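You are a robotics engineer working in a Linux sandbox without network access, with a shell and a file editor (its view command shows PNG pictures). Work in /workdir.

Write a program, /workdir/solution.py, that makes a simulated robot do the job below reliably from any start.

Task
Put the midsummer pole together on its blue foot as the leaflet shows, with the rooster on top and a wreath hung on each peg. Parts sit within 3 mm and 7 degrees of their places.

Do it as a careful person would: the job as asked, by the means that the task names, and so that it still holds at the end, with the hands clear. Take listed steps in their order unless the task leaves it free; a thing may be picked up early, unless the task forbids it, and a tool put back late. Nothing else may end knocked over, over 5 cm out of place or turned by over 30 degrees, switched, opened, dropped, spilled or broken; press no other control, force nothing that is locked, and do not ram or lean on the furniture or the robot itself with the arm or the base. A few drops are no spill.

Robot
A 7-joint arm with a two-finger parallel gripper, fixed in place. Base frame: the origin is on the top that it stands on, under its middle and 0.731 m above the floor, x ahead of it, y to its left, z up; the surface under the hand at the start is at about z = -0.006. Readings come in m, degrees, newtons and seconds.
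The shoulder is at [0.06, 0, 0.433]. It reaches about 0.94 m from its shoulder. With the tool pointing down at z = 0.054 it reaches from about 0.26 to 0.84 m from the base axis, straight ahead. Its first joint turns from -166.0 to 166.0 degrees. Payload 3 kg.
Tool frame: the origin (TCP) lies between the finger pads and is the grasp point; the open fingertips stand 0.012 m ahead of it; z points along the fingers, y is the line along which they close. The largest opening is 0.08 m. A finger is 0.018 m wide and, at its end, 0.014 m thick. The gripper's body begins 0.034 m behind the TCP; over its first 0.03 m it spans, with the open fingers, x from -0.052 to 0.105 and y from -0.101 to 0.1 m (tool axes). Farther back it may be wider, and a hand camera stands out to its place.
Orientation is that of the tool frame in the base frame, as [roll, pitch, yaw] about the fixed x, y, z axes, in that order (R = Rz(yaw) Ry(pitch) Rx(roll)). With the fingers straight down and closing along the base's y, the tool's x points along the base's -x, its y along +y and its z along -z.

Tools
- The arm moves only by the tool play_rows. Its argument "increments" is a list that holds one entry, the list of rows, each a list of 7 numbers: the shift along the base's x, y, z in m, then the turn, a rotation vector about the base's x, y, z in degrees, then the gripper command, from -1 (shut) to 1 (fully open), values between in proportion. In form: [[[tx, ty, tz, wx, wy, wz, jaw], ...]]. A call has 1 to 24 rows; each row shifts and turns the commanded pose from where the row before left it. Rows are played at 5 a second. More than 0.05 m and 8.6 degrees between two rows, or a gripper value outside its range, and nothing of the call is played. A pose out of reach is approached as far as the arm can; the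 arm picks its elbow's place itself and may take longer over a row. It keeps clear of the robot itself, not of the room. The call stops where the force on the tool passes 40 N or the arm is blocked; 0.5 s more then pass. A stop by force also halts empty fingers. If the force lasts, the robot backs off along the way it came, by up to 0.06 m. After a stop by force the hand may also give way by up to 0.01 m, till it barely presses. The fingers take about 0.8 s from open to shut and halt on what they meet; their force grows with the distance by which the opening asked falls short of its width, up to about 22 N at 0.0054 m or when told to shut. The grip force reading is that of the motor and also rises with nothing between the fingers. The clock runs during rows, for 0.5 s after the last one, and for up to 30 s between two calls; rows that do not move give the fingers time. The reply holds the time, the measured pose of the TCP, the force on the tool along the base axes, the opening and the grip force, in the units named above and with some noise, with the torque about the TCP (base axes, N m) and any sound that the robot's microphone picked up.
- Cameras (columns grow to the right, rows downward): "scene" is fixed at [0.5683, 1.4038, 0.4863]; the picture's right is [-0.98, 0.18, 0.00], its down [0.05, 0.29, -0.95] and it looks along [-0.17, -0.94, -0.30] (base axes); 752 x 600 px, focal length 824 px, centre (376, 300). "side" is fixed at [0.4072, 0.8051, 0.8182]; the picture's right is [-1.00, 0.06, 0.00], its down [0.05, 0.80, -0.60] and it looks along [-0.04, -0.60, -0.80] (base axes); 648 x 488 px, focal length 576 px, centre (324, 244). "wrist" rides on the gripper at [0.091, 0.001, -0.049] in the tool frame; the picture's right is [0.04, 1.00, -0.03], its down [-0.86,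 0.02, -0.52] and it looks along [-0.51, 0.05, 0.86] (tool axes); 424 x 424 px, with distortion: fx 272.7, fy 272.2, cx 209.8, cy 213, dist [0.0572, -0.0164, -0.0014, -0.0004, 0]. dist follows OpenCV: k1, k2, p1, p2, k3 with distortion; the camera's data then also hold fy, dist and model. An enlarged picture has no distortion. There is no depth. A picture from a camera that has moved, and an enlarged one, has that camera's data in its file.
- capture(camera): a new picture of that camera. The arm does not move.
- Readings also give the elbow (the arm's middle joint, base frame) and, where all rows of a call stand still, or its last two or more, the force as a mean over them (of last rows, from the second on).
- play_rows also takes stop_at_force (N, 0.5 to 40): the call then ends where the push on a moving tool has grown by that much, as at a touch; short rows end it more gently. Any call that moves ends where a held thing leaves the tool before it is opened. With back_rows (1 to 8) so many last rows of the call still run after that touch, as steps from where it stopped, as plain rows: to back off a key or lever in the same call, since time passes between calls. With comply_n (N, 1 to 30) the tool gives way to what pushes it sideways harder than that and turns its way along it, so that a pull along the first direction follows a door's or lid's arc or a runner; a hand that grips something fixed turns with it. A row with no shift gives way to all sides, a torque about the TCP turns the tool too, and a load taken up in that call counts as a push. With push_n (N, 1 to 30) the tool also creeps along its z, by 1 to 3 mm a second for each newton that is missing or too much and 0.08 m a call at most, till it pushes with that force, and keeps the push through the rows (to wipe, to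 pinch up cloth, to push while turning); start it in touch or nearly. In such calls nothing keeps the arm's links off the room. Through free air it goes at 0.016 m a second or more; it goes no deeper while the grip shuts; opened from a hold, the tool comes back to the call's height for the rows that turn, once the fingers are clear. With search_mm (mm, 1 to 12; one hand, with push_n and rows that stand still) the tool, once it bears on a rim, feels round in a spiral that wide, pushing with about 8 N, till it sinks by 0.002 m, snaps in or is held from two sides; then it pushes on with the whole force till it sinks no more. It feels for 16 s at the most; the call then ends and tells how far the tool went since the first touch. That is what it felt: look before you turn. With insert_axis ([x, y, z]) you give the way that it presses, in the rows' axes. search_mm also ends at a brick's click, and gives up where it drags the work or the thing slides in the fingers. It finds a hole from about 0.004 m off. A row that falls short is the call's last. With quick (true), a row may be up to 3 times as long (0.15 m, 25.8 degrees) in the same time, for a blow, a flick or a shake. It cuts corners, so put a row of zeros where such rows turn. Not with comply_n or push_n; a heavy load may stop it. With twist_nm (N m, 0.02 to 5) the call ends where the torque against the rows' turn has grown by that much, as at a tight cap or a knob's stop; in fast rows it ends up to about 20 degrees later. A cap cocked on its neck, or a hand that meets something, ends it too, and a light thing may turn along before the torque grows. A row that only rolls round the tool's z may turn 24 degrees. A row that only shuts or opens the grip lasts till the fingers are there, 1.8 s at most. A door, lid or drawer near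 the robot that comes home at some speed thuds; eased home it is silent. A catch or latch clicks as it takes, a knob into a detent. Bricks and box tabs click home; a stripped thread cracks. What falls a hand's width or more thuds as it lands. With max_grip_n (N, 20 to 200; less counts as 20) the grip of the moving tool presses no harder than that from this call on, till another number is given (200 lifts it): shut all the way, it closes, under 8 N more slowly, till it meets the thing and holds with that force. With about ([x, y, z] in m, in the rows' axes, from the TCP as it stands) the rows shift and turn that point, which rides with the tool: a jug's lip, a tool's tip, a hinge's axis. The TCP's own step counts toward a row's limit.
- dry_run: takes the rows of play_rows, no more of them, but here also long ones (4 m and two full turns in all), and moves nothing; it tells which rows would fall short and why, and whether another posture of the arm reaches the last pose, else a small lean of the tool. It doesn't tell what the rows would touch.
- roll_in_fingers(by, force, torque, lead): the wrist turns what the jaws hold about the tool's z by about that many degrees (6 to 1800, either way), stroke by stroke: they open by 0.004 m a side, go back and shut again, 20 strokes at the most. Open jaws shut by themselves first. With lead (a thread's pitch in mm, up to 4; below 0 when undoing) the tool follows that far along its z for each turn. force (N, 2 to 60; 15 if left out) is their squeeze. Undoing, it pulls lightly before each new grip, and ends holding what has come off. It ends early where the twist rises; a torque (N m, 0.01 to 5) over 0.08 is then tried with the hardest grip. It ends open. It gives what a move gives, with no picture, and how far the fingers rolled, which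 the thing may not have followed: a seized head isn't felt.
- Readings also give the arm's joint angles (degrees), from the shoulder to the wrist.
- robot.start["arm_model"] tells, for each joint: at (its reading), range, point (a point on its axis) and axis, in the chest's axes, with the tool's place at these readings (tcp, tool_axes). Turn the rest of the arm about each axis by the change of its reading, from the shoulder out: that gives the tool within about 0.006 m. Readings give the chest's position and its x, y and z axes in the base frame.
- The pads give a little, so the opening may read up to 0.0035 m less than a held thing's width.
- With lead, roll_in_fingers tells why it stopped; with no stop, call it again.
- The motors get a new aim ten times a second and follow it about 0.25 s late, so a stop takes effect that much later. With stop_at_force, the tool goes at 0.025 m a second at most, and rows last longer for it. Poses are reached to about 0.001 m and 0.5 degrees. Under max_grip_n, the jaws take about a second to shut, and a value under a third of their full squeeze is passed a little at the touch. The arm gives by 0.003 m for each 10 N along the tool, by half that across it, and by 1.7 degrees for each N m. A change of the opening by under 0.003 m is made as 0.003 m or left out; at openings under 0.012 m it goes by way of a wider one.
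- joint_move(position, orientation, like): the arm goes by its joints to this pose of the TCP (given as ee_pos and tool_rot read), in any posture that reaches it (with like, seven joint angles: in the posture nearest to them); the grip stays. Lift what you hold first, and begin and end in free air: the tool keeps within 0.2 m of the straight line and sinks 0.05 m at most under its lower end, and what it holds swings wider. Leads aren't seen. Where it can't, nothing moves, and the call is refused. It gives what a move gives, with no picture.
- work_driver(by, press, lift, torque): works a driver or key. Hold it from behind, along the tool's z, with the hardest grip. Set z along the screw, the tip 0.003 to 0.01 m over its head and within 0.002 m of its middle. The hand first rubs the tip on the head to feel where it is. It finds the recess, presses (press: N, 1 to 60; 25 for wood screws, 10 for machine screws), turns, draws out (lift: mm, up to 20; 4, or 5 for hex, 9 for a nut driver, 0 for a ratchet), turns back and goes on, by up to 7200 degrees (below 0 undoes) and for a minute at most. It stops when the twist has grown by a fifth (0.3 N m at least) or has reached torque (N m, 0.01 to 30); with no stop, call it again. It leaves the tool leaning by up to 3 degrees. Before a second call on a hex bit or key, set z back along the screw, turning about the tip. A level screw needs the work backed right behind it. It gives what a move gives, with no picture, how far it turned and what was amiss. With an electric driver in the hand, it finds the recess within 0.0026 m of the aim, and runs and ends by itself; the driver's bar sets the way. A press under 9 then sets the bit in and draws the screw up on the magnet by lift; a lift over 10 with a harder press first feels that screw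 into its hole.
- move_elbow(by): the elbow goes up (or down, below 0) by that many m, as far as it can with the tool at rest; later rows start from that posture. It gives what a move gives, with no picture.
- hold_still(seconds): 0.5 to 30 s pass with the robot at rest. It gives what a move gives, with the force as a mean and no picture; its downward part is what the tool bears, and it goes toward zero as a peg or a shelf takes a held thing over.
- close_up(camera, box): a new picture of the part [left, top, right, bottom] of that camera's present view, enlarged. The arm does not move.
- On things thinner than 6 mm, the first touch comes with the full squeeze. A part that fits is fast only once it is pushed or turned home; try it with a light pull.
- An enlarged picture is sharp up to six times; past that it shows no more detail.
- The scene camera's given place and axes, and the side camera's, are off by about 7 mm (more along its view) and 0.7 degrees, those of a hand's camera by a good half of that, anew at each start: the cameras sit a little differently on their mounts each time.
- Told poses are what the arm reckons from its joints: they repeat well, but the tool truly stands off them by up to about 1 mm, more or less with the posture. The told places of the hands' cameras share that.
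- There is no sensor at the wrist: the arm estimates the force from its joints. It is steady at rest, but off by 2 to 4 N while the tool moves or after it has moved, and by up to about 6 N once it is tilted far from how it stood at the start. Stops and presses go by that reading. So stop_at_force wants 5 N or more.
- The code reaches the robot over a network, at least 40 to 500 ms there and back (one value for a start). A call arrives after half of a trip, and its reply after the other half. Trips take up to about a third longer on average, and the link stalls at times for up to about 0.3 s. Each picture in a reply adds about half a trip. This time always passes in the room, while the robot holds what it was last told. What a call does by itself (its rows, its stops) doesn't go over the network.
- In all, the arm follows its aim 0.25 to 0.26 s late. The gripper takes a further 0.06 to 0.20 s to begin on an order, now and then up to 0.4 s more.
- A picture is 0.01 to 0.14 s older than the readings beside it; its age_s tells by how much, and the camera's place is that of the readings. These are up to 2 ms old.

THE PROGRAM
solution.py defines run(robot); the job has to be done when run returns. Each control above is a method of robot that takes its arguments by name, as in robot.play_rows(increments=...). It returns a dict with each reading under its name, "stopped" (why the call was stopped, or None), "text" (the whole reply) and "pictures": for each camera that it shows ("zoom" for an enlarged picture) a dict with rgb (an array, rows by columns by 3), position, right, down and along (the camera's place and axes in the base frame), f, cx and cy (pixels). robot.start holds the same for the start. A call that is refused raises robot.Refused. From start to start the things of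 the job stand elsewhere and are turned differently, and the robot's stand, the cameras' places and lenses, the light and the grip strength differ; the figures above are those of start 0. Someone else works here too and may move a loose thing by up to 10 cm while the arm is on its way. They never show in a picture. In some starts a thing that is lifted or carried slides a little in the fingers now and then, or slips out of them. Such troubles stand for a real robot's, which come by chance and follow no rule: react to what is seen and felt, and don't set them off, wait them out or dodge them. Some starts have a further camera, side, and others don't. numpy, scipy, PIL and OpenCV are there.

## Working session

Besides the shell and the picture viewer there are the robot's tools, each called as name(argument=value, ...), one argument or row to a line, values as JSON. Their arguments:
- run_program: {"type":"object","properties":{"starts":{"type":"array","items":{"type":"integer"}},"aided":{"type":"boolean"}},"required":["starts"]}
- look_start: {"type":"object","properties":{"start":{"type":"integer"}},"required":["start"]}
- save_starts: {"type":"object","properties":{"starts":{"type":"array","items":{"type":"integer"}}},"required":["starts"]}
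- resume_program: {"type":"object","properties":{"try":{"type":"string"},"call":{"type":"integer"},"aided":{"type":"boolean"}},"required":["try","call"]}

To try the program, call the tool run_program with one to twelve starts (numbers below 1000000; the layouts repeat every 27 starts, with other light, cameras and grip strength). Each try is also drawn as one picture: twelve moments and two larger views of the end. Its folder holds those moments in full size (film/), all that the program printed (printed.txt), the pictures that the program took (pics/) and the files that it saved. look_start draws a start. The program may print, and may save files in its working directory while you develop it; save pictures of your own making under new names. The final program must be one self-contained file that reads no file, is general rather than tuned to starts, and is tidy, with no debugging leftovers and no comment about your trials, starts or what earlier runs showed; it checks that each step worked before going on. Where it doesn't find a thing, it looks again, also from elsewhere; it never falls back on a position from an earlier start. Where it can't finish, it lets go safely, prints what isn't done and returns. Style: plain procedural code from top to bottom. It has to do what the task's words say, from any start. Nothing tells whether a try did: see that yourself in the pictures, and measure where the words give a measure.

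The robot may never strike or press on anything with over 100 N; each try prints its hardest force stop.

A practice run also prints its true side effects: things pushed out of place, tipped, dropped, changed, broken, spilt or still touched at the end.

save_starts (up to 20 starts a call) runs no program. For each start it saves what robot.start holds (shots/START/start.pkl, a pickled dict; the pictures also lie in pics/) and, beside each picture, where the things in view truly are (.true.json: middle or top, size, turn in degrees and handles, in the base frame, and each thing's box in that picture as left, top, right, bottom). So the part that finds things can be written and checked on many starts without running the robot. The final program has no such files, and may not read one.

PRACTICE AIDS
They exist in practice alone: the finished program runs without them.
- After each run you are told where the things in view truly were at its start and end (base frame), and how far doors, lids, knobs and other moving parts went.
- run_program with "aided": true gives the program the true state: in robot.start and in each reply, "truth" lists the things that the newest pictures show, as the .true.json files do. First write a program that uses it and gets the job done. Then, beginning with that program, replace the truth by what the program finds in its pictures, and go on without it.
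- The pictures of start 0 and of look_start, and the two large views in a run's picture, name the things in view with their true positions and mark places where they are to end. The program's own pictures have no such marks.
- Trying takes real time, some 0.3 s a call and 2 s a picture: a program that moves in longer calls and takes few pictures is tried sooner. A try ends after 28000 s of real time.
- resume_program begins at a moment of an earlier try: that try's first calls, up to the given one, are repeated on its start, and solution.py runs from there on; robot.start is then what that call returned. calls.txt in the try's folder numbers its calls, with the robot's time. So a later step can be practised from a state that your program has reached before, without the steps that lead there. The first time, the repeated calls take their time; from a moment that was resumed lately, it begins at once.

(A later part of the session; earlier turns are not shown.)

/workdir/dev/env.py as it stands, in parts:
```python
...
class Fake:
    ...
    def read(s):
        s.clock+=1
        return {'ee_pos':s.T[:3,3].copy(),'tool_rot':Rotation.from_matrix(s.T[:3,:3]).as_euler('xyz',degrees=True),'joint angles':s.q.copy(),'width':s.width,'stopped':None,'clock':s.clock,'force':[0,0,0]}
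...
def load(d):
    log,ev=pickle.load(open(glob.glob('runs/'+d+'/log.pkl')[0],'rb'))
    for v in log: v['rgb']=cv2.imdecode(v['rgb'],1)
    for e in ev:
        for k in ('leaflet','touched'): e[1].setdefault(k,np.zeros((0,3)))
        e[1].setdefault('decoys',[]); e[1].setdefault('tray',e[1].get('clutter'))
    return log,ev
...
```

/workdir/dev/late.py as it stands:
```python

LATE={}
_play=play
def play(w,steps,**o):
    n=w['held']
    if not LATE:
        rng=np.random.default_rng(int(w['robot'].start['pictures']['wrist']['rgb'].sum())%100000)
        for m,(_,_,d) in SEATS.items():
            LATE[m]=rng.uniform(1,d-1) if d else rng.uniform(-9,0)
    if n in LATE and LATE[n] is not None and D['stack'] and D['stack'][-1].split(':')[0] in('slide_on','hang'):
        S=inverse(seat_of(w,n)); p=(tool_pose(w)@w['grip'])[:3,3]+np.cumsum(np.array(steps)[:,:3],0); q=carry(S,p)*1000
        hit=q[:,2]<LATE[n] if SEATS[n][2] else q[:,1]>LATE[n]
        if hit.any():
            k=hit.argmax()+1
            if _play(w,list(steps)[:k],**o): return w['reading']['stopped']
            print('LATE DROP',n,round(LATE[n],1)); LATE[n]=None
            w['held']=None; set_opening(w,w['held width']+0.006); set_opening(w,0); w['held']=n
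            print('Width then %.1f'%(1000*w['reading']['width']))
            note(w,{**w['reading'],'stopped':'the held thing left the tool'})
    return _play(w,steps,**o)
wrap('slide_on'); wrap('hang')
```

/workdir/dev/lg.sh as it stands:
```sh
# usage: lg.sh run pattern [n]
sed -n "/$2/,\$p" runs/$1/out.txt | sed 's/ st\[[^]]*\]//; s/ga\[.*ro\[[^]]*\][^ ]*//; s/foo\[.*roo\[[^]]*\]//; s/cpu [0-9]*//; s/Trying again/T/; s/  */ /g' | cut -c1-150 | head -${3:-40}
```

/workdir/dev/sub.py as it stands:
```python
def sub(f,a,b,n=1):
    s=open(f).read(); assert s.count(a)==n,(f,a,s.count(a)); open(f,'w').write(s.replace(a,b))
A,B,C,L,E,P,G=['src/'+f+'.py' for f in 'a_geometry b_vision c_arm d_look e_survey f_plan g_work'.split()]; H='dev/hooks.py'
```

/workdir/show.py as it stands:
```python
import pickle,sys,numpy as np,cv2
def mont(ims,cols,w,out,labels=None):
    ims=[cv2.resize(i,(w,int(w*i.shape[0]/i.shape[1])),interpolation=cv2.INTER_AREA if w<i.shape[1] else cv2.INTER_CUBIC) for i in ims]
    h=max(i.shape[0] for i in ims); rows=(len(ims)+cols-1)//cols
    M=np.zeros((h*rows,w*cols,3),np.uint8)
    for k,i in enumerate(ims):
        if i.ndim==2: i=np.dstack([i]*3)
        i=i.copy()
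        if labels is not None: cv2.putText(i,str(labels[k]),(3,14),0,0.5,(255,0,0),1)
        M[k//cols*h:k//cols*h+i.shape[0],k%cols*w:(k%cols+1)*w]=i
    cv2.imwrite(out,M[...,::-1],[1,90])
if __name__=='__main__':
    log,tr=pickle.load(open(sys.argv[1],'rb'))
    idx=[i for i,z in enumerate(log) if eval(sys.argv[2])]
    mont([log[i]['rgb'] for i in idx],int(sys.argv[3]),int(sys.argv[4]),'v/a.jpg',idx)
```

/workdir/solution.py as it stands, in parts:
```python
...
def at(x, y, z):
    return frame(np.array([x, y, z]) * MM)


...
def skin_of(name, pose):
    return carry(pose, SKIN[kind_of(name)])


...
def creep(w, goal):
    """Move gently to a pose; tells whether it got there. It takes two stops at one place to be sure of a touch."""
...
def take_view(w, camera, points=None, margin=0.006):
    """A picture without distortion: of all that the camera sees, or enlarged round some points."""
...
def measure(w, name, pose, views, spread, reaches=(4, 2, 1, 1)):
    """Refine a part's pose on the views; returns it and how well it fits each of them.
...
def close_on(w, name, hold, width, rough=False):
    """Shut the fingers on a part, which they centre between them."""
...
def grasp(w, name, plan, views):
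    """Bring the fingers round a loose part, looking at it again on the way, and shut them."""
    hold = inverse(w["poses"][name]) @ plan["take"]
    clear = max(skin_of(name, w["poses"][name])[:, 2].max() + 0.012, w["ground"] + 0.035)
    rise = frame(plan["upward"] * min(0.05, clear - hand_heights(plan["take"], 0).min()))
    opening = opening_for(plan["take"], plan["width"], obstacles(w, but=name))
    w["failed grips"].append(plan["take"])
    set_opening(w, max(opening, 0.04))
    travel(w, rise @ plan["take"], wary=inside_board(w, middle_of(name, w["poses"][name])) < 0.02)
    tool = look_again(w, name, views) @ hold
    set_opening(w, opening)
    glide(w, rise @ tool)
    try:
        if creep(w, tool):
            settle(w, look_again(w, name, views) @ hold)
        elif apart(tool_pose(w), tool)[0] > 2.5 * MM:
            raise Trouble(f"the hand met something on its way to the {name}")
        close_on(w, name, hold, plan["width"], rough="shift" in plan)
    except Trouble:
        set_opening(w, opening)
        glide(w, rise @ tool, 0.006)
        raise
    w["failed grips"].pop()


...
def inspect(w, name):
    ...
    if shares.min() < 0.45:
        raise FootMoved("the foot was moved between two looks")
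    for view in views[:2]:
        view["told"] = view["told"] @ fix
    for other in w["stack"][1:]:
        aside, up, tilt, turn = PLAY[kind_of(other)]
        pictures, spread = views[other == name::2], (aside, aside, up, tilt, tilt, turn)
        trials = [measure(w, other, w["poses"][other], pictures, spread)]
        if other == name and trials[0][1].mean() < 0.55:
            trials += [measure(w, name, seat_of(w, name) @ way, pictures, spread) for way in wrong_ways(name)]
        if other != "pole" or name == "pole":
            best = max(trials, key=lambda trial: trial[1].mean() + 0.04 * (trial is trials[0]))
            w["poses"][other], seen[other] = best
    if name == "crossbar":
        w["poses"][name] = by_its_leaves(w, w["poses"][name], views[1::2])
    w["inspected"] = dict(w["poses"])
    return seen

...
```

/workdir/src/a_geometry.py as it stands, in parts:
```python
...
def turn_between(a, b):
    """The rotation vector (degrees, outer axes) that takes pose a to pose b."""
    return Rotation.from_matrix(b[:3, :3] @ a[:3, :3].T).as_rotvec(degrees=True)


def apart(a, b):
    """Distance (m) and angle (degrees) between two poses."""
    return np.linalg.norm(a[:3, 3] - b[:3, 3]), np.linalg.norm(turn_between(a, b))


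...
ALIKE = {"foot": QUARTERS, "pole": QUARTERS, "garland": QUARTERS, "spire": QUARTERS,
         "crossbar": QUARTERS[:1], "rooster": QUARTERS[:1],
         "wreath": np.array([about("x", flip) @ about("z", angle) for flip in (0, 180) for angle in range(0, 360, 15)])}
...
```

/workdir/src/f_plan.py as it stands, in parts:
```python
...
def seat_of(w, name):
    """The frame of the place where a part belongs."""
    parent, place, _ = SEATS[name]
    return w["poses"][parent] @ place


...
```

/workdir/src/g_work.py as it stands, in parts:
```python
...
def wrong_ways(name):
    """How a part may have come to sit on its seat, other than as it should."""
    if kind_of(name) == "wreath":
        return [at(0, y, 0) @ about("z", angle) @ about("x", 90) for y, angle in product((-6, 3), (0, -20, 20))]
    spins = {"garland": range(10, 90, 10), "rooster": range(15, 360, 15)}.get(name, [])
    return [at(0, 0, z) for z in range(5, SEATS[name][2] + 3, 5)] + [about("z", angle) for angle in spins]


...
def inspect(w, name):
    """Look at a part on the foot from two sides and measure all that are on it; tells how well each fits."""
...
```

```bash
cd /workdir && python3 - <<'EOF'
exec(open('dev/sub.py').read())
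sub(G,'''    try:
        creep(w, tool)
        close_on(w, name, hold, width)
''','''    try:
        creep(w, tool @ at(0, 0, -15))
        view = take_view(w, "wrist", skin_of(name, w["poses"][name]))
        w["poses"][name] = measure(w, name, w["poses"][name], [view], (1, 1, 1, 0.5, 0.5, 0.5))[0]
        creep(w, w["poses"][name] @ hold)
        close_on(w, name, hold, width)
''')
EOF
cat src/*.py dev/hooks.py dev/late.py > solution.py; awk 'length>120{print FILENAME": "FNR}' src/*.py; python3 -m pyflakes solution.py 2>&1 | head -5
```

```text
python3.13: No module named pyflakes
```

run_program(
  starts=[2709,2719,2713],
)

```text
start 2709: the program ran to its end; ended at 801 s after 601 calls; force stops 0; side effects: none; picture: runs/036_start2709/film.png
truly, at the start (base frame, m): pole foot middle [0.42, 0.273, 0.02], turned 116.0 degrees; leafy pole middle [0.575, 0.33, 0.082], turned 48.0 degrees; spoked garland middle [0.698, 0.385, 0.006], turned -150.0 degrees; leafy crossbar middle [0.506, 0.426, 0.008], turned 35.0 degrees; pole spire middle [0.312, 0.007, 0.032], turned 160.0 degrees; gilt rooster middle [0.27, 0.025, 0.021], turned 84.0 degrees; flower wreath middle [0.308, 0.173, 0.027], turned 49.0 degrees; flower wreath middle [0.241, 0.095, 0.027], turned 47.0 degrees; midsummer pole board middle [0.421, 0.25, 0.007], turned -132.0 degrees; midsummer pole leaflet middle [0.637, -0.014, 0.127], turned -130.0 degrees
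truly, at the end (base frame, m): pole foot middle [0.42, 0.273, 0.02], turned 116.0 degrees; leafy pole middle [0.42, 0.274, 0.094], turned -154.0 degrees; spoked garland middle [0.42, 0.274, 0.094], turned 25.0 degrees; leafy crossbar middle [0.43, 0.279, 0.15], turned 116.0 degrees; pole spire middle [0.419, 0.274, 0.189], turned -154.0 degrees; gilt rooster middle [0.42, 0.274, 0.228], turned 116.0 degrees; flower wreath middle [0.465, 0.225, 0.135], turned 118.0 degrees; flower wreath middle [0.407, 0.339, 0.134], turned 118.0 degrees; midsummer pole board middle [0.421, 0.25, 0.007], turned -132.0 degrees
truly, parts that move: disc player play key slides from 0 (shut) to 2 (open) mm: -0 at the start, -0 to -0 on the way, -0 at the end; disc player lid turns from 0 (shut) to 75 (open) degrees: -0 at the start, -0 to -0 on the way, -0 at the end
LATE DROP pole 8.5
Width then 8.3
Trying again: the pole slipped out of the fingers.
LATE DROP garland 34.7
Width then 11.2
Trying again: the garland slipped out of the fingers.
LATE DROP crossbar 18.6
Width then 0.0
Trying again: the crossbar slipped out of the fingers.
LATE DROP spire 14.6
Width then 10.9
Trying again: the spire slipped out of the fingers.
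LATE DROP rooster 3.1
Width then 11.5
Trying again: the rooster slipped out of the fingers.
LATE DROP first wreath -3.7
Width then 8.6
Trying again: the first wreath slipped out of the fingers.
Trying again: the first wreath did not sit well.
LATE DROP second wreath -7.5
Width then 51.5
Trying again: the second wreath slipped out of the fingers.
Trying again: the second wreath did not sit well.
The midsummer pole is put together.

start 2719: the program ran to its end; ended at 1114 s after 658 calls; force stops 0; side effects: none; picture: runs/036_start2719/film.png
truly, at the start (base frame, m): pole foot middle [0.091, -0.386, 0.024], turned -79.0 degrees; leafy pole middle [0.176, -0.272, 0.085], turned 10.0 degrees; spoked garland middle [0.168, -0.208, 0.011], turned 99.0 degrees; leafy crossbar middle [0.048, -0.242, 0.011], turned 94.0 degrees; pole spire middle [0.21, -0.494, 0.035], turned -103.0 degrees; gilt rooster middle [0.203, -0.322, 0.025], turned -118.0 degrees; flower wreath middle [0.088, -0.569, 0.03], turned 111.0 degrees; flower wreath middle [0.099, -0.665, 0.03], turned 82.0 degrees; midsummer pole board middle [0.142, -0.418, 0.011], turned -82.0 degrees
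truly, at the end (base frame, m): pole foot middle [0.091, -0.386, 0.024], turned -79.0 degrees; leafy pole middle [0.091, -0.386, 0.097], turned -79.0 degrees; spoked garland middle [0.091, -0.386, 0.098], turned 100.0 degrees; leafy crossbar middle [0.102, -0.384, 0.153], turned 101.0 degrees; pole spire middle [0.091, -0.386, 0.192], turned 98.0 degrees; gilt rooster middle [0.092, -0.386, 0.232], turned 101.0 degrees; flower wreath middle [0.122, -0.444, 0.138], turned 104.0 degrees; flower wreath middle [0.097, -0.319, 0.138], turned 100.0 degrees; midsummer pole board middle [0.142, -0.419, 0.011], turned -82.0 degrees
truly, parts that move: disc player lid turns from 0 (shut) to 75 (open) degrees: -0 at the start, -0 to -0 on the way, -0 at the end
LATE DROP pole 15.8
Width then 7.8
Trying again: the pole slipped out of the fingers.
LATE DROP garland 45.7
Width then 11.4
Trying again: the garland slipped out of the fingers.
LATE DROP crossbar 1.3
Width then 17.7
Trying again: the crossbar slipped out of the fingers.
LATE DROP spire 2.7
Width then 11.1
Trying again: the spire slipped out of the fingers.
LATE DROP rooster 7.1
Width then 12.1
Trying again: the rooster slipped out of the fingers.
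LATE DROP first wreath -2.6
Width then 8.5
Trying again: the first wreath slipped out of the fingers.
LATE DROP second wreath -2.2
Width then 13.3
Trying again: the second wreath slipped out of the fingers.
Trying again: the second wreath did not sit well.
Trying again: the crossbar was not straight.
Trying again: the pole was not straight.
The midsummer pole is put together.

start 2713: the program ran to its end; ended at 1271 s after 793 calls; force stops 0; side effects: none; picture: runs/036_start2713/film.png
truly, at the start (base frame, m): pole foot middle [0.339, -0.132, 0.022], turned 39.0 degrees; leafy pole middle [0.335, -0.005, 0.083], turned 137.0 degrees; spoked garland middle [0.286, 0.067, 0.009], turned 4.0 degrees; leafy crossbar middle [0.228, -0.043, 0.009], turned -43.0 degrees; pole spire middle [0.453, -0.085, 0.033], turned -31.0 degrees; gilt rooster middle [0.566, -0.248, 0.023], turned -25.0 degrees; flower wreath middle [0.477, -0.253, 0.028], turned -35.0 degrees; flower wreath middle [0.528, -0.362, 0.028], turned 126.0 degrees; midsummer pole board middle [0.4, -0.141, 0.009], turned -43.0 degrees; midsummer pole leaflet middle [0.665, 0.052, 0.128], turned -47.0 degrees
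truly, at the end (base frame, m): pole foot middle [0.339, -0.132, 0.022], turned 39.0 degrees; leafy pole middle [0.339, -0.132, 0.095], turned 129.0 degrees; spoked garland middle [0.34, -0.132, 0.096], turned -34.0 degrees; leafy crossbar middle [0.348, -0.125, 0.151], turned 129.0 degrees; pole spire middle [0.339, -0.132, 0.19], turned -51.0 degrees; gilt rooster middle [0.339, -0.132, 0.23], turned 128.0 degrees; flower wreath middle [0.394, -0.17, 0.136], turned -50.0 degrees; flower wreath middle [0.314, -0.07, 0.136], turned -6.0 degrees; midsummer pole board middle [0.4, -0.141, 0.009], turned -43.0 degrees
truly, parts that move: disc player play key slides from 0 (shut) to 2 (open) mm: -0 at the start, -0 to -0 on the way, -0 at the end; disc player lid turns from 0 (shut) to 75 (open) degrees: -0 at the start, -0 to -0 on the way, -0 at the end
LATE DROP pole 7.5
Width then 8.4
Trying again: the pole slipped out of the fingers.
LATE DROP garland 86.0
Width then 0.0
Trying again: the garland slipped out of the fingers.
Trying again: the crossbar had to be laid handier.
LATE DROP crossbar 20.1
Width then 0.0
Trying again: the crossbar slipped out of the fingers.
LATE DROP spire 5.2
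Width then 11.8
Trying again: the spire slipped out of the fingers.
     SOUND 590.4 thud
Trying again: the rooster slipped out of the fingers.
LATE DROP rooster 4.2
Width then 10.9
Trying again: the rooster slipped out of the fingers.
Trying again: the rooster did not sit well.
LATE DROP first wreath -3.7
Width then 8.7
Trying again: the first wreath slipped out of the fingers.
LATE DROP second wreath -2.5
Width then 51.2
Trying again: the second wreath slipped out of the fingers.
Trying again: the second wreath did not sit well.
Trying again: the rooster did not sit well.
Trying again: the first wreath did not sit well.
The midsummer pole is put together.
```

```bash
cd /workdir && grep -E "inspect|regrip|picked|LATE|stop.*left" runs/036_start2713/out.txt | sed 's/ err \[[^]]*\]//; s/ cr\[.*ro\[[^]]*\][^ ]*//; s/cpu [0-9]*//; s/  */ /g' | cut -c1-130 | tail -n +5; python3 -c "
import cv2
im=cv2.imread('runs/036_start2713/film.png'); print(im.shape); h=im.shape[0]; cv2.imwrite('v/a.jpg',im[int(h*0.55):])"
```

```text
[220] picked, width 56.1 [286.07 66.5 57.68]
LATE DROP garland 86.0
 stop 252.3 the held thing left the tool [1.0, -0.8, -0.6] [-0.5 -0.1 85.5]
[268] e22 inspect garland ga[0.67 0.64]0.7/0
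[411] picked, width 17.4 [ 504.42 -135.08 59.43]
LATE DROP crossbar 20.1
 stop 450.7 the held thing left the tool [1.4, 1.2, -0.9] [ 0.1 -0.7 19.1]
[466] e37 inspect crossbar ga[0.6 0.63]0.6/0 cr[0.79 0.82]0.2/1
[512] picked, width 11.8 [453.14 -84.97 75.11]
LATE DROP spire 5.2
 stop 539.5 the held thing left the tool [2.6, -0.9, -0.7] [ 0.1 -0.2 3. ]
[552] e46 inspect spire ga[0.57 0.64]0.6/1 cr[0.83 0.82]0.2/2 sp[0.7 0.69]0.3/1
[587] picked, width 11.5 [ 564.63 -247.84 76.24]
 stop 590.4 the held thing left the tool; the commanded pose is now the measured one [1.5, 0.3, -1.5] [-199. -80.1 -51.2]
[660] picked, width 11.2 [ 501.88 -235.96 68.36]
LATE DROP rooster 4.2
 stop 699.6 the held thing left the tool [2.2, -2.3, -0.9] [0.1 0. 2.5]
[716] e66 inspect rooster ga[0.68 0.6 ]0.8/5
[716] regrip h125 t15 [-1.07 -1.04 34.83] 
[750] e67 inspect spire ga[0.6 0.63]0.6/2 cr[0.8 0.85]0.4/2 sp[0.71 0.68]0.4/1
[810] e78 inspect rooster ga[0.6 0.69]0.9/0
[853] picked, width 8.7 [ 476.03 -252.65 78.1 ]
LATE DROP first wreath -3.7
 stop 883.0 the held thing left the tool [2.8, 3.2, -2.3] [-0.4 -2.4 6.4]
[897] e89 inspect first wreath ga[0.64 0.61]1.1/1 fi[0.77 0.76]3.1/1
[933] picked, width 52.4 [ 528.14 -362.59 78.27]
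LATE DROP second wreath -2.5
 stop 957.1 the held thing left the tool [3.4, -2.0, -1.1] [-0.2 -0.2 5.7]
[981] e98 inspect second wreath ga[0.68 0.6 ]0.9/1 fi[0.76 0.7 ]1.3/13 se[0.79 0.78]2.1/7
[981] regrip h45 t-44 [ 0. 2.47 10.96] 
[1024] e101 inspect spire ga[0.68 0.65]0.7/1 fi[0.76 0.76]1.3/13
[1077] e108 inspect second wreath ga[0.61 0.69]0.7/2 fi[0.71 0.76]1.3/12 se[0.78 0.82]1.3/2
[1086] e109 inspect rooster ga[0.69 0.61]0.6/1 fi[0.79 0.75]0.9/13 se[0.72 0.73]1.4/1
[1086] regrip h340 t-15 [-1.04 0. 27.86] 
[1110] e110 inspect spire ga[0.61 0.64]0.7/3 cr[0.79 0.78]0.2/1 sp[0.77 0.66]0.5/0 fi[0.8 0.75]1.2/13 se[0.81 0.71]1.1/0
[1150] e115 inspect rooster ga[0.69 0.6 ]0.6/1
[1161] e116 inspect first wreath ga[0.71 0.59]0.8/1
[1161] regrip h167 t72 [-14.91 -18.1 -0. ] 
[1210] e119 inspect spire ga[0.61 0.65]0.9/3
[1267] e124 inspect first wreath ga[0.57 0.75]0.8/0 fi[0.77 0.73]1.1/2
(1000, 1280, 3)
```

View /workdir/v/a.jpg

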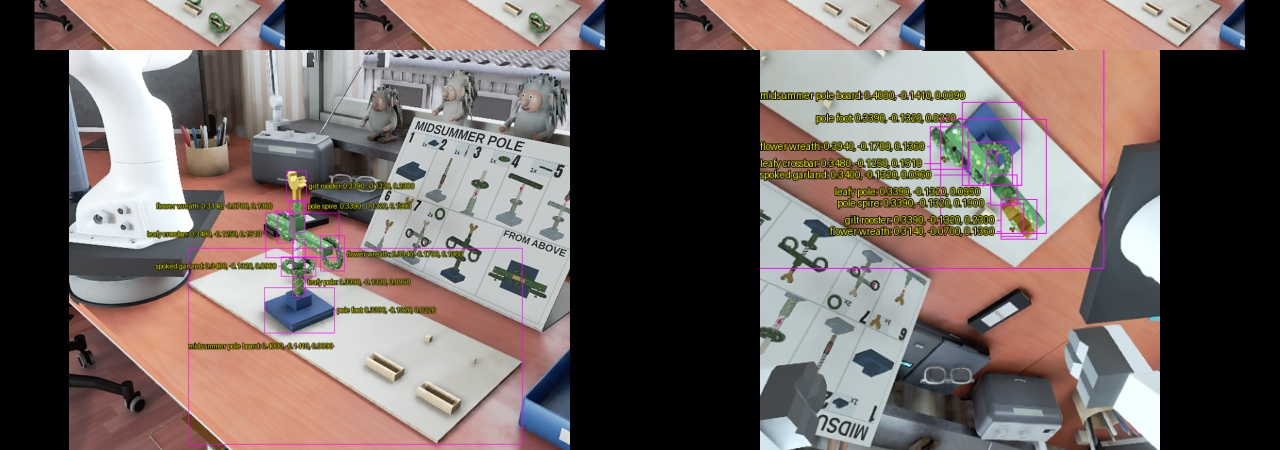

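```bash
cd /workdir && cat > dev/t13.py <<'EOF'
exec(open('dev/env.py').read())
_m=measure
def measure(w,n,p,*a):
    r=_m(w,n,p,*a); M.append((n,p,a)); return r
for d in (sorted(glob.glob('runs/03[2356]_start*')))[K::2]:
    log,ev=load(d[5:]); o=[]
    for n in ('garland','rooster'):
        es=[e for e in ev if e[0]=='inspect' and e[2][0]==n]
        if not es: continue
        fn,w,a,tr=es[0]; M=[]
        vs=[dict(v) for v in log if v['clock']>=w['reading']['clock'] and 'inspect' in v['tag']][:4]
        go_and_face=set_opening=lambda *a:None; take_view=lambda *a:vs.pop(0)
        inspect(w,n); _,p,a=[m for m in M if m[0]==n][0]
        t=[_m(w,n,p,*a)]+[_m(w,n,seat_of(w,n)@way,*a) for way in wrong_ways(n)]
        far=[(x[1].mean(),turn_between(t[0][0],x[0])[2]) for x in t if min(apart(x[0]@k,t[0][0])[1] for k in ALIKE[n])>6]
        flip=[x[1].mean() for x in t if apart(x[0],t[0][0])[1]>160]
        o.append('%s %.2f other %.2f at %.0f %s'%(n[:2],t[0][1].mean(),*max(far),'flip %.2f'%max(flip) if flip else ''))
    print(d[5:8],d[-4:],*o)
EOF
for k in 0 1; do (echo K=$k; cat dev/t13.py) | python3 - > dev/o$((k+1)).txt 2>&1 & done; wait; cat dev/o1.txt dev/o2.txt
```

```text
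032 2709 ga 0.71 other 0.61 at 72  ro 0.63 other 0.48 at -180 flip 0.48
032 2711 ga 0.74 other 0.63 at 60  ro 0.68 other 0.51 at -180 flip 0.51
032 2713 ga 0.77 other 0.64 at 20  ro 0.72 other 0.56 at 180 flip 0.56
032 2716 ga 0.69 other 0.59 at 49  ro 0.61 other 0.51 at 179 flip 0.51
032 2718 ga 0.71 other 0.61 at 19  ro 0.63 other 0.40 at -179 flip 0.40
033 2720 ga 0.73 other 0.63 at 71  ro 0.67 other 0.53 at 180 flip 0.53
033 2722 ga 0.71 other 0.61 at 61  ro 0.66 other 0.49 at 180 flip 0.49
033 2724 ga 0.13 other 0.14 at 59 
033 2726 ga 0.71 other 0.62 at 48  ro 0.67 other 0.56 at 180 flip 0.56
033 2728 ga 0.72 other 0.63 at 59  ro 0.60 other 0.46 at -180 flip 0.46
035 2721 ga 0.70 other 0.61 at 31  ro 0.61 other 0.48 at 180 flip 0.48
035 2728 ga 0.72 other 0.62 at 19  ro 0.60 other 0.46 at -180 flip 0.46
036 2709 ga 0.70 other 0.61 at 52  ro 0.66 other 0.46 at -180 flip 0.46
036 2719 ga 0.69 other 0.59 at 59  ro 0.52 other 0.39 at 180 flip 0.39
032 2710 ga 0.79 other 0.67 at 51  ro 0.72 other 0.55 at 179 flip 0.55
032 2712 ga 0.69 other 0.60 at 30  ro 0.58 other 0.43 at -180 flip 0.43
032 2715 ga 0.72 other 0.63 at 19  ro 0.66 other 0.51 at 180 flip 0.51
032 2717 ga 0.78 other 0.67 at 72  ro 0.73 other 0.56 at -180 flip 0.56
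032 2719 ga 0.69 other 0.59 at 31  ro 0.64 other 0.53 at -180 flip 0.53
033 2721 ga 0.73 other 0.62 at 61  ro 0.62 other 0.48 at 180 flip 0.48
033 2723 ga 0.70 other 0.60 at 68  ro 0.63 other 0.45 at -180 flip 0.45
033 2725 ga 0.74 other 0.64 at 33  ro 0.63 other 0.48 at 178 flip 0.48
033 2727 ga 0.76 other 0.65 at 60  ro 0.67 other 0.46 at 179 flip 0.46
033 2729 ga 0.76 other 0.65 at 58 
035 2723 ga 0.70 other 0.62 at 52  ro 0.49 other 0.39 at -179 flip 0.39
035 2730 ga 0.76 other 0.65 at 59  ro 0.61 other 0.45 at -180 flip 0.45
036 2713 ga 0.65 other 0.76 at 17  ro 0.14 other 0.64 at -124 flip 0.19
```

```bash
cd /workdir && python3 - <<'EOF'
exec(open('dev/sub.py').read())
sub(G,'''        if other == name and trials[0][1].mean() < 0.55:
''','''        if other == name and (name in ("garland", "rooster") or trials[0][1].mean() < 0.55):
''')
EOF
cat src/*.py > solution.py; awk 'length>120{print FILENAME": "FNR}' solution.py
python3 - <<'EOF'
import ast,re
s=open('/workdir/solution.py').read(); t=ast.parse(s)
names=[n.name for n in t.body if isinstance(n,(ast.FunctionDef,ast.ClassDef))]+[x.id for n in t.body if isinstance(n,ast.Assign) for tg in n.targets for x in ast.walk(tg) if isinstance(x,ast.Name)]
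print('unused',[n for n in names if len(re.findall(r'\b'+n+r'\b',s))<2]); print('dups',{n for n in names if names.count(n)>1})
for f in [n for n in t.body if isinstance(n,ast.FunctionDef)]:
    st={x.id for x in ast.walk(f) if isinstance(x,ast.Name) and isinstance(x.ctx,ast.Store)}|{a.arg for a in f.args.args}; ld={x.id for x in ast.walk(f) if isinstance(x,ast.Name) and isinstance(x.ctx,ast.Load)}
    if st-ld-{'_'}: print(f.name,st-ld)
print(sorted(set(re.findall(r'w\["([^"]+)"\]',s))))
EOF
cat src/*.py dev/hooks.py > solution.py
```

```text
unused ['run']
dups set()
['board', 'camera', 'cameras', 'centre', 'chance', 'checked', 'clock', 'crooked', 'decoys', 'done', 'f', 'failed grips', 'first grip', 'fittings', 'fixes', 'foot lost', 'fumbles', 'grip', 'ground', 'hand', 'held', 'held width', 'inspected', 'kind', 'leaflet', 'mount', 'number', 'opening', 'others', 'picked', 'pivot', 'poses', 'reading', 'rgb', 'robot', 'stack', 'strip', 'told', 'tool', 'touched', 'tray', 'tries', 'turn']
```

run_program(
  starts=[2731,2732,2733,2734,2735,2736,2737,2738,2739,2740],
)

```text
start 2731: the program ran to its end; ended at 775 s after 505 calls; force stops 0; side effects: none; picture: runs/037_start2731/film.png
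truly, at the start (base frame, m): pole foot middle [0.045, -0.454, 0.017], turned -110.0 degrees; leafy pole middle [0.138, -0.329, 0.078], turned -90.0 degrees; spoked garland middle [0.173, -0.233, 0.004], turned -171.0 degrees; leafy crossbar middle [0.031, -0.273, 0.004], turned -71.0 degrees; pole spire middle [0.078, -0.727, 0.028], turned 128.0 degrees; gilt rooster middle [0.14, -0.677, 0.018], turned 82.0 degrees; flower wreath middle [0.007, -0.606, 0.023], turned 85.0 degrees; flower wreath middle [0.017, -0.692, 0.023], turned 89.0 degrees; midsummer pole leaflet middle [0.388, -0.537, 0.123], turned -93.0 degrees; disc player play key middle [0.491, -0.266, 0.031], slid to -0.0 (shut 0.0, open 0.002); folded glasses middle [0.551, -0.151, 0.052], turned -65.0 degrees; pocket diary middle [0.325, -0.089, -0.001], turned -85.0 degrees; disc player middle [0.555, -0.192, 0.01], turned -93.0 degrees; disc player lid middle [0.554, -0.151, 0.026], turned to -0.0 degrees (shut 0.0, open 75.0); shaggy troll figure middle [0.693, -0.523, 0.221], turned -85.0 degrees; mobile phone middle [0.583, -0.433, -0.005], turned 5.0 degrees
truly, at the end (base frame, m): pole foot middle [0.045, -0.454, 0.017], turned -110.0 degrees; leafy pole middle [0.046, -0.454, 0.09], turned -110.0 degrees; spoked garland middle [0.046, -0.455, 0.091], turned -110.0 degrees; leafy crossbar middle [0.056, -0.458, 0.146], turned 70.0 degrees; pole spire middle [0.046, -0.454, 0.185], turned 160.0 degrees; gilt rooster middle [0.045, -0.455, 0.225], turned 69.0 degrees; flower wreath middle [0.043, -0.521, 0.131], turned 70.0 degrees; flower wreath middle [0.085, -0.4, 0.131], turned -110.0 degrees; midsummer pole board middle [0.07, -0.463, 0.004], turned -95.0 degrees
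truly, parts that move: disc player play key slides from 0 (shut) to 2 (open) mm: -0 at the start, -0 to -0 on the way, -0 at the end; disc player lid turns from 0 (shut) to 75 (open) degrees: -0 at the start, -0 to -0 on the way, -0 at the end
The midsummer pole is put together.

start 2732: the program ran to its end; ended at 1070 s after 642 calls; force stops 0; side effects: none; picture: runs/037_start2732/film.png
truly, at the start (base frame, m): pole foot middle [0.454, 0.129, 0.019], turned -75.0 degrees; leafy pole middle [0.28, 0.194, 0.08], turned -178.0 degrees; spoked garland middle [0.332, 0.195, 0.006], turned -30.0 degrees; leafy crossbar middle [0.235, 0.062, 0.006], turned 10.0 degrees; pole spire middle [0.685, 0.25, 0.03], turned 116.0 degrees; gilt rooster middle [0.602, 0.248, 0.02], turned 72.0 degrees; flower wreath middle [0.572, 0.1, 0.025], turned -178.0 degrees; flower wreath middle [0.664, 0.103, 0.025], turned -178.0 degrees; midsummer pole board middle [0.422, 0.144, 0.006], turned 2.0 degrees
truly, at the end (base frame, m): pole foot middle [0.454, 0.129, 0.019], turned -75.0 degrees; leafy pole middle [0.454, 0.128, 0.092], turned 15.0 degrees; spoked garland middle [0.454, 0.128, 0.093], turned -165.0 degrees; leafy crossbar middle [0.457, 0.117, 0.148], turned 15.0 degrees; pole spire middle [0.455, 0.128, 0.187], turned 107.0 degrees; gilt rooster middle [0.454, 0.128, 0.227], turned 17.0 degrees; flower wreath middle [0.396, 0.094, 0.132], turned -166.0 degrees; flower wreath middle [0.521, 0.126, 0.133], turned -165.0 degrees; midsummer pole board middle [0.422, 0.144, 0.006], turned 2.0 degrees
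truly, parts that move: disc player play key slides from 0 (shut) to 2 (open) mm: -0 at the start, -0 to -0 on the way, -0 at the end
     SOUND 569.0 thud
Trying again: the rooster slipped out of the fingers.
Trying again: the fingers did not get the rooster squarely.
Trying again: the fingers did not get the rooster squarely.
Trying again: the fingers did not get the rooster squarely.
Trying again: the rooster had to be laid handier.
The midsummer pole is put together.

start 2733: the program ran to its end; ended at 1335 s after 963 calls; force stops 0; side effects: none; picture: runs/037_start2733/film.png
truly, at the start (base frame, m): pole foot middle [0.371, -0.3, 0.024], turned -146.0 degrees; leafy pole middle [0.318, -0.099, 0.085], turned -146.0 degrees; spoked garland middle [0.281, 0.001, 0.011], turned -88.0 degrees; leafy crossbar middle [0.21, -0.159, 0.011], turned 111.0 degrees; pole spire middle [0.514, -0.395, 0.035], turned 73.0 degrees; gilt rooster middle [0.606, -0.448, 0.019], turned -89.0 degrees; flower wreath middle [0.438, -0.409, 0.03], turned 131.0 degrees; flower wreath middle [0.498, -0.479, 0.03], turned 131.0 degrees; midsummer pole leaflet middle [0.659, -0.084, 0.131], turned -43.0 degrees; midsummer pole board middle [0.38, -0.264, 0.011], turned -49.0 degrees; pocket diary middle [0.389, 0.151, 0.006], turned 23.0 degrees
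truly, at the end (base frame, m): pole foot middle [0.371, -0.3, 0.024], turned -146.0 degrees; leafy pole middle [0.371, -0.301, 0.097], turned -146.0 degrees; spoked garland middle [0.371, -0.301, 0.098], turned -56.0 degrees; leafy crossbar middle [0.38, -0.294, 0.153], turned 125.0 degrees; pole spire middle [0.37, -0.3, 0.192], turned -56.0 degrees; gilt rooster middle [0.371, -0.301, 0.232], turned 125.0 degrees; flower wreath middle [0.421, -0.342, 0.138], turned 126.0 degrees; flower wreath middle [0.349, -0.237, 0.138], turned 123.0 degrees; midsummer pole board middle [0.38, -0.264, 0.011], turned -49.0 degrees
truly, parts that move: disc player play key slides from 0 (shut) to 2 (open) mm: -0 at the start, -0 to -0 on the way, -0 at the end; disc player lid turns from 0 (shut) to 75 (open) degrees: -0 at the start, -0 to -0 on the way, -0 at the end
Trying again: the pole slipped out of the fingers.
     SOUND 272.4 thud
Trying again: the garland slipped out of the fingers.
Trying again: the garland did not go on.
Trying again: the garland did not sit well.
Trying again: the garland did not go on.
The midsummer pole is put together.

start 2734: the program ran to its end; ended at 984 s after 611 calls; force stops 0; side effects: none; picture: runs/037_start2734/film.png
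truly, at the start (base frame, m): pole foot middle [0.388, -0.218, 0.024], turned -63.0 degrees; leafy pole middle [0.318, -0.108, 0.086], turned 146.0 degrees; spoked garland middle [0.287, 0.005, 0.011], turned 160.0 degrees; leafy crossbar middle [0.224, -0.111, 0.012], turned 162.0 degrees; pole spire middle [0.519, -0.358, 0.036], turned 30.0 degrees; gilt rooster middle [0.502, -0.3, 0.025], turned 22.0 degrees; flower wreath middle [0.454, -0.371, 0.031], turned 133.0 degrees; flower wreath middle [0.508, -0.456, 0.031], turned 134.0 degrees; midsummer pole board middle [0.391, -0.229, 0.011], turned -47.0 degrees
truly, at the end (base frame, m): pole foot middle [0.388, -0.218, 0.024], turned -63.0 degrees; leafy pole middle [0.388, -0.218, 0.098], turned 27.0 degrees; spoked garland middle [0.388, -0.218, 0.098], turned -152.0 degrees; leafy crossbar middle [0.382, -0.208, 0.154], turned -152.0 degrees; pole spire middle [0.387, -0.218, 0.193], turned -63.0 degrees; gilt rooster middle [0.387, -0.218, 0.232], turned -153.0 degrees; flower wreath middle [0.435, -0.172, 0.139], turned -151.0 degrees; flower wreath middle [0.321, -0.231, 0.138], turned -152.0 degrees; midsummer pole board middle [0.391, -0.229, 0.011], turned -47.0 degrees
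truly, parts that move: disc player lid turns from 0 (shut) to 75 (open) degrees: -0 at the start, -0 to -0 on the way, -0 at the end; disc player play key slides from 0 (shut) to 2 (open) mm: -0 at the start, -0 to -0 on the way, -0 at the end
     SOUND 354.7 thud
Trying again: the crossbar slipped out of the fingers.
Trying again: the crossbar did not sit well.
The midsummer pole is put together.

start 2735: the program ran to its end; ended at 852 s after 578 calls; force stops 0; side effects: none; picture: runs/037_start2735/film.png
truly, at the start (base frame, m): pole foot middle [0.41, 0.223, 0.017], turned 85.0 degrees; leafy pole middle [0.568, 0.248, 0.078], turned 42.0 degrees; spoked garland middle [0.674, 0.32, 0.004], turned 59.0 degrees; leafy crossbar middle [0.534, 0.352, 0.004], turned -156.0 degrees; pole spire middle [0.287, -0.055, 0.028], turned 162.0 degrees; gilt rooster middle [0.279, 0.044, 0.018], turned -159.0 degrees; flower wreath middle [0.284, 0.133, 0.023], turned -136.0 degrees; flower wreath middle [0.217, 0.099, 0.023], turned 49.0 degrees; midsummer pole board middle [0.427, 0.195, 0.004], turned -138.0 degrees; midsummer pole leaflet middle [0.586, -0.093, 0.123], turned -143.0 degrees; pocket diary middle [0.769, 0.212, -0.001], turned -75.0 degrees
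truly, at the end (base frame, m): pole foot middle [0.41, 0.223, 0.017], turned 85.0 degrees; leafy pole middle [0.41, 0.224, 0.09], turned 85.0 degrees; spoked garland middle [0.411, 0.224, 0.091], turned 175.0 degrees; leafy crossbar middle [0.421, 0.223, 0.146], turned 86.0 degrees; pole spire middle [0.41, 0.224, 0.185], turned 175.0 degrees; gilt rooster middle [0.41, 0.224, 0.225], turned 86.0 degrees; flower wreath middle [0.425, 0.159, 0.131], turned -95.0 degrees; flower wreath middle [0.433, 0.287, 0.131], turned 86.0 degrees; midsummer pole board middle [0.427, 0.195, 0.004], turned -138.0 degrees
truly, parts that move: disc player play key slides from 0 (shut) to 2 (open) mm: -0 at the start, -0 to -0 on the way, -0 at the end; disc player lid turns from 0 (shut) to 75 (open) degrees: -0 at the start, -0 to -0 on the way, -0 at the end; radio tuning dial turns from 0 (shut) to 280 (open) degrees: 35 at the start, 35 to 35 on the way, 35 at the end
Trying again: the second wreath did not sit well.
The midsummer pole is put together.

start 2736: the program ran to its end; ended at 711 s after 523 calls; force stops 0; side effects: none; picture: runs/037_start2736/film.png
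truly, at the start (base frame, m): pole foot middle [0.42, 0.273, 0.022], turned 116.0 degrees; leafy pole middle [0.576, 0.33, 0.083], turned 48.0 degrees; spoked garland middle [0.699, 0.385, 0.007], turned -150.0 degrees; leafy crossbar middle [0.506, 0.426, 0.009], turned 35.0 degrees; pole spire middle [0.312, 0.007, 0.033], turned 160.0 degrees; gilt rooster middle [0.27, 0.025, 0.023], turned 84.0 degrees; flower wreath middle [0.308, 0.173, 0.028], turned 49.0 degrees; flower wreath middle [0.241, 0.095, 0.028], turned 47.0 degrees; blue folder middle [0.418, -0.333, 0.257], turned -130.0 degrees; stack of papers middle [0.42, -0.332, 0.243], turned -131.0 degrees; black folder middle [0.422, -0.331, 0.23], turned -131.0 degrees; stack of papers middle [0.421, -0.331, 0.217], turned -133.0 degrees; black folder middle [0.421, -0.33, 0.204], turned -132.0 degrees; stack of papers middle [0.418, -0.331, 0.156], turned -132.0 degrees; stack of papers middle [0.42, -0.333, 0.146], turned -133.0 degrees; orange folder middle [0.421, -0.331, 0.136], turned -131.0 degrees
truly, at the end (base frame, m): pole foot middle [0.42, 0.273, 0.022], turned 116.0 degrees; leafy pole middle [0.42, 0.273, 0.095], turned -64.0 degrees; spoked garland middle [0.42, 0.272, 0.096], turned 116.0 degrees; leafy crossbar middle [0.43, 0.278, 0.151], turned 116.0 degrees; pole spire middle [0.42, 0.273, 0.19], turned 26.0 degrees; gilt rooster middle [0.421, 0.272, 0.229], turned 116.0 degrees; flower wreath middle [0.464, 0.223, 0.135], turned 117.0 degrees; flower wreath middle [0.409, 0.339, 0.136], turned 115.0 degrees; midsummer pole board middle [0.421, 0.25, 0.009], turned -132.0 degrees
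truly, parts that move: disc player play key slides from 0 (shut) to 2 (open) mm: -0 at the start, -0 to -0 on the way, -0 at the end; disc player lid turns from 0 (shut) to 75 (open) degrees: -0 at the start, -0 to -0 on the way, -0 at the end; radio tuning dial turns from 0 (shut) to 280 (open) degrees: 35 at the start, 35 to 35 on the way, 35 at the end
The midsummer pole is put together.

start 2737: the program ran to its end; ended at 803 s after 541 calls; force stops 0; side effects: none; picture: runs/037_start2737/film.png
truly, at the start (base frame, m): pole foot middle [0.477, -0.225, 0.023], turned 122.0 degrees; leafy pole middle [0.382, -0.046, 0.084], turned 129.0 degrees; spoked garland middle [0.301, 0.027, 0.01], turned -124.0 degrees; leafy crossbar middle [0.285, -0.119, 0.01], turned 123.0 degrees; pole spire middle [0.567, -0.192, 0.034], turned 110.0 degrees; gilt rooster middle [0.676, -0.357, 0.024], turned -178.0 degrees; flower wreath middle [0.537, -0.338, 0.029], turned 138.0 degrees; flower wreath middle [0.605, -0.4, 0.029], turned 138.0 degrees; midsummer pole board middle [0.461, -0.201, 0.01], turned -42.0 degrees
truly, at the end (base frame, m): pole foot middle [0.477, -0.225, 0.023], turned 122.0 degrees; leafy pole middle [0.477, -0.225, 0.096], turned 122.0 degrees; spoked garland middle [0.478, -0.224, 0.097], turned -58.0 degrees; leafy crossbar middle [0.487, -0.219, 0.152], turned 122.0 degrees; pole spire middle [0.478, -0.225, 0.191], turned -59.0 degrees; gilt rooster middle [0.478, -0.226, 0.231], turned 122.0 degrees; flower wreath middle [0.528, -0.27, 0.136], turned -58.0 degrees; flower wreath middle [0.46, -0.162, 0.137], turned -57.0 degrees; midsummer pole board middle [0.461, -0.201, 0.01], turned -42.0 degrees
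truly, parts that move: disc player play key slides from 0 (shut) to 2 (open) mm: -0 at the start, -0 to -0 on the way, -0 at the end; disc player lid turns from 0 (shut) to 75 (open) degrees: -0 at the start, -0 to -0 on the way, -0 at the end
Trying again: the first wreath has been moved.
Trying again: the pole was not straight.
The midsummer pole is put together.

start 2738: the program ran to its end; ended at 707 s after 505 calls; force stops 0; side effects: none; picture: runs/037_start2738/film.png
truly, at the start (base frame, m): pole foot middle [0.388, 0.153, 0.025], turned 18.0 degrees; leafy pole middle [0.258, 0.224, 0.086], turned -95.0 degrees; spoked garland middle [0.488, 0.238, 0.012], turned -82.0 degrees; leafy crossbar middle [0.207, 0.132, 0.012], turned 170.0 degrees; pole spire middle [0.606, 0.247, 0.036], turned -131.0 degrees; gilt rooster middle [0.629, 0.167, 0.026], turned -73.0 degrees; flower wreath middle [0.558, 0.098, 0.031], turned 163.0 degrees; flower wreath middle [0.64, 0.124, 0.031], turned -179.0 degrees; midsummer pole leaflet middle [0.457, 0.495, 0.131], turned 11.0 degrees; disc player play key middle [0.159, 0.569, 0.039], slid to -0.0 (shut 0.0, open 0.002); pocket diary middle [0.084, 0.41, 0.007], turned -59.0 degrees; midsummer pole board middle [0.399, 0.171, 0.012], turned 1.0 degrees; folded glasses middle [0.039, 0.617, 0.06], turned 31.0 degrees; disc player middle [0.078, 0.625, 0.018], turned 3.0 degrees; tall troll figure middle [0.216, 0.803, 0.227], turned -11.0 degrees; disc player lid middle [0.038, 0.62, 0.034], turned to -0.0 degrees (shut 0.0, open 75.0)
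truly, at the end (base frame, m): pole foot middle [0.388, 0.153, 0.025], turned 18.0 degrees; leafy pole middle [0.388, 0.153, 0.098], turned -162.0 degrees; spoked garland middle [0.388, 0.153, 0.099], turned -162.0 degrees; leafy crossbar middle [0.385, 0.163, 0.154], turned -162.0 degrees; pole spire middle [0.388, 0.153, 0.193], turned -162.0 degrees; gilt rooster middle [0.388, 0.153, 0.232], turned -162.0 degrees; flower wreath middle [0.443, 0.191, 0.139], turned 16.0 degrees; flower wreath middle [0.322, 0.15, 0.139], turned -163.0 degrees; midsummer pole board middle [0.399, 0.171, 0.012], turned 1.0 degrees
truly, parts that move: disc player play key slides from 0 (shut) to 2 (open) mm: -0 at the start, -0 to -0 on the way, -0 at the end; disc player lid turns from 0 (shut) to 75 (open) degrees: -0 at the start, -0 to -0 on the way, -0 at the end
The midsummer pole is put together.

start 2739: the program ran to its end; ended at 757 s after 532 calls; force stops 0; side effects: none; picture: runs/037_start2739/film.png
truly, at the start (base frame, m): pole foot middle [0.459, -0.192, 0.019], turned -45.0 degrees; leafy pole middle [0.368, -0.077, 0.08], turned 135.0 degrees; spoked garland middle [0.275, -0.031, 0.006], turned -97.0 degrees; leafy crossbar middle [0.264, -0.121, 0.006], turned 147.0 degrees; pole spire middle [0.569, -0.282, 0.03], turned 33.0 degrees; gilt rooster middle [0.645, -0.261, 0.02], turned 164.0 degrees; flower wreath middle [0.509, -0.352, 0.025], turned 137.0 degrees; flower wreath middle [0.594, -0.4, 0.025], turned 140.0 degrees; midsummer pole board middle [0.441, -0.209, 0.006], turned -40.0 degrees; midsummer pole leaflet middle [0.683, 0.012, 0.125], turned -38.0 degrees
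truly, at the end (base frame, m): pole foot middle [0.459, -0.192, 0.019], turned -45.0 degrees; leafy pole middle [0.459, -0.192, 0.092], turned 135.0 degrees; spoked garland middle [0.459, -0.192, 0.093], turned -136.0 degrees; leafy crossbar middle [0.467, -0.183, 0.148], turned 135.0 degrees; pole spire middle [0.459, -0.191, 0.187], turned -45.0 degrees; gilt rooster middle [0.459, -0.191, 0.227], turned 135.0 degrees; flower wreath middle [0.516, -0.224, 0.133], turned -44.0 degrees; flower wreath middle [0.427, -0.133, 0.133], turned 135.0 degrees; midsummer pole board middle [0.441, -0.209, 0.006], turned -40.0 degrees
truly, parts that move: disc player lid turns from 0 (shut) to 75 (open) degrees: -0 at the start, -0 to -0 on the way, -0 at the end
Trying again: the crossbar has been moved.
The midsummer pole is put together.

start 2740: the program ran to its end; ended at 800 s after 560 calls; force stops 0; side effects: none; picture: runs/037_start2740/film.png
truly, at the start (base frame, m): pole foot middle [0.339, -0.132, 0.023], turned 39.0 degrees; leafy pole middle [0.335, -0.005, 0.084], turned 137.0 degrees; spoked garland middle [0.286, 0.067, 0.01], turned 4.0 degrees; leafy crossbar middle [0.228, -0.044, 0.01], turned -43.0 degrees; pole spire middle [0.453, -0.085, 0.034], turned -31.0 degrees; gilt rooster middle [0.566, -0.248, 0.024], turned -25.0 degrees; flower wreath middle [0.477, -0.253, 0.029], turned -35.0 degrees; flower wreath middle [0.528, -0.363, 0.029], turned 126.0 degrees; midsummer pole leaflet middle [0.665, 0.051, 0.129], turned -47.0 degrees; disc player play key middle [0.5, 0.31, 0.037], slid to -0.0 (shut 0.0, open 0.002); pocket diary middle [0.305, 0.263, 0.005], turned -54.0 degrees; folded glasses middle [0.446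, 0.428, 0.058], turned -13.0 degrees; disc player middle [0.481, 0.407, 0.016], turned -41.0 degrees; midsummer pole board middle [0.4, -0.141, 0.01], turned -43.0 degrees; tall troll figure middle [0.69, 0.433, 0.225], turned -69.0 degrees; disc player lid middle [0.448, 0.431, 0.032], turned to -0.0 degrees (shut 0.0, open 75.0)
truly, at the end (base frame, m): pole foot middle [0.339, -0.132, 0.023], turned 39.0 degrees; leafy pole middle [0.339, -0.132, 0.096], turned 129.0 degrees; spoked garland middle [0.34, -0.132, 0.097], turned -51.0 degrees; leafy crossbar middle [0.348, -0.125, 0.152], turned 129.0 degrees; pole spire middle [0.339, -0.132, 0.191], turned -51.0 degrees; gilt rooster middle [0.339, -0.133, 0.231], turned 129.0 degrees; flower wreath middle [0.395, -0.169, 0.137], turned -52.0 degrees; flower wreath middle [0.315, -0.07, 0.137], turned 127.0 degrees; midsummer pole board middle [0.4, -0.141, 0.01], turned -43.0 degrees
truly, parts that move: disc player play key slides from 0 (shut) to 2 (open) mm: -0 at the start, -0 to -0 on the way, -0 at the end; disc player lid turns from 0 (shut) to 75 (open) degrees: -0 at the start, -0 to -0 on the way, -0 at the end
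Trying again: the crossbar had to be laid handier.
Trying again: the pole was not straight.
Trying again: the pole was not straight.
The midsummer pole is put together.
```

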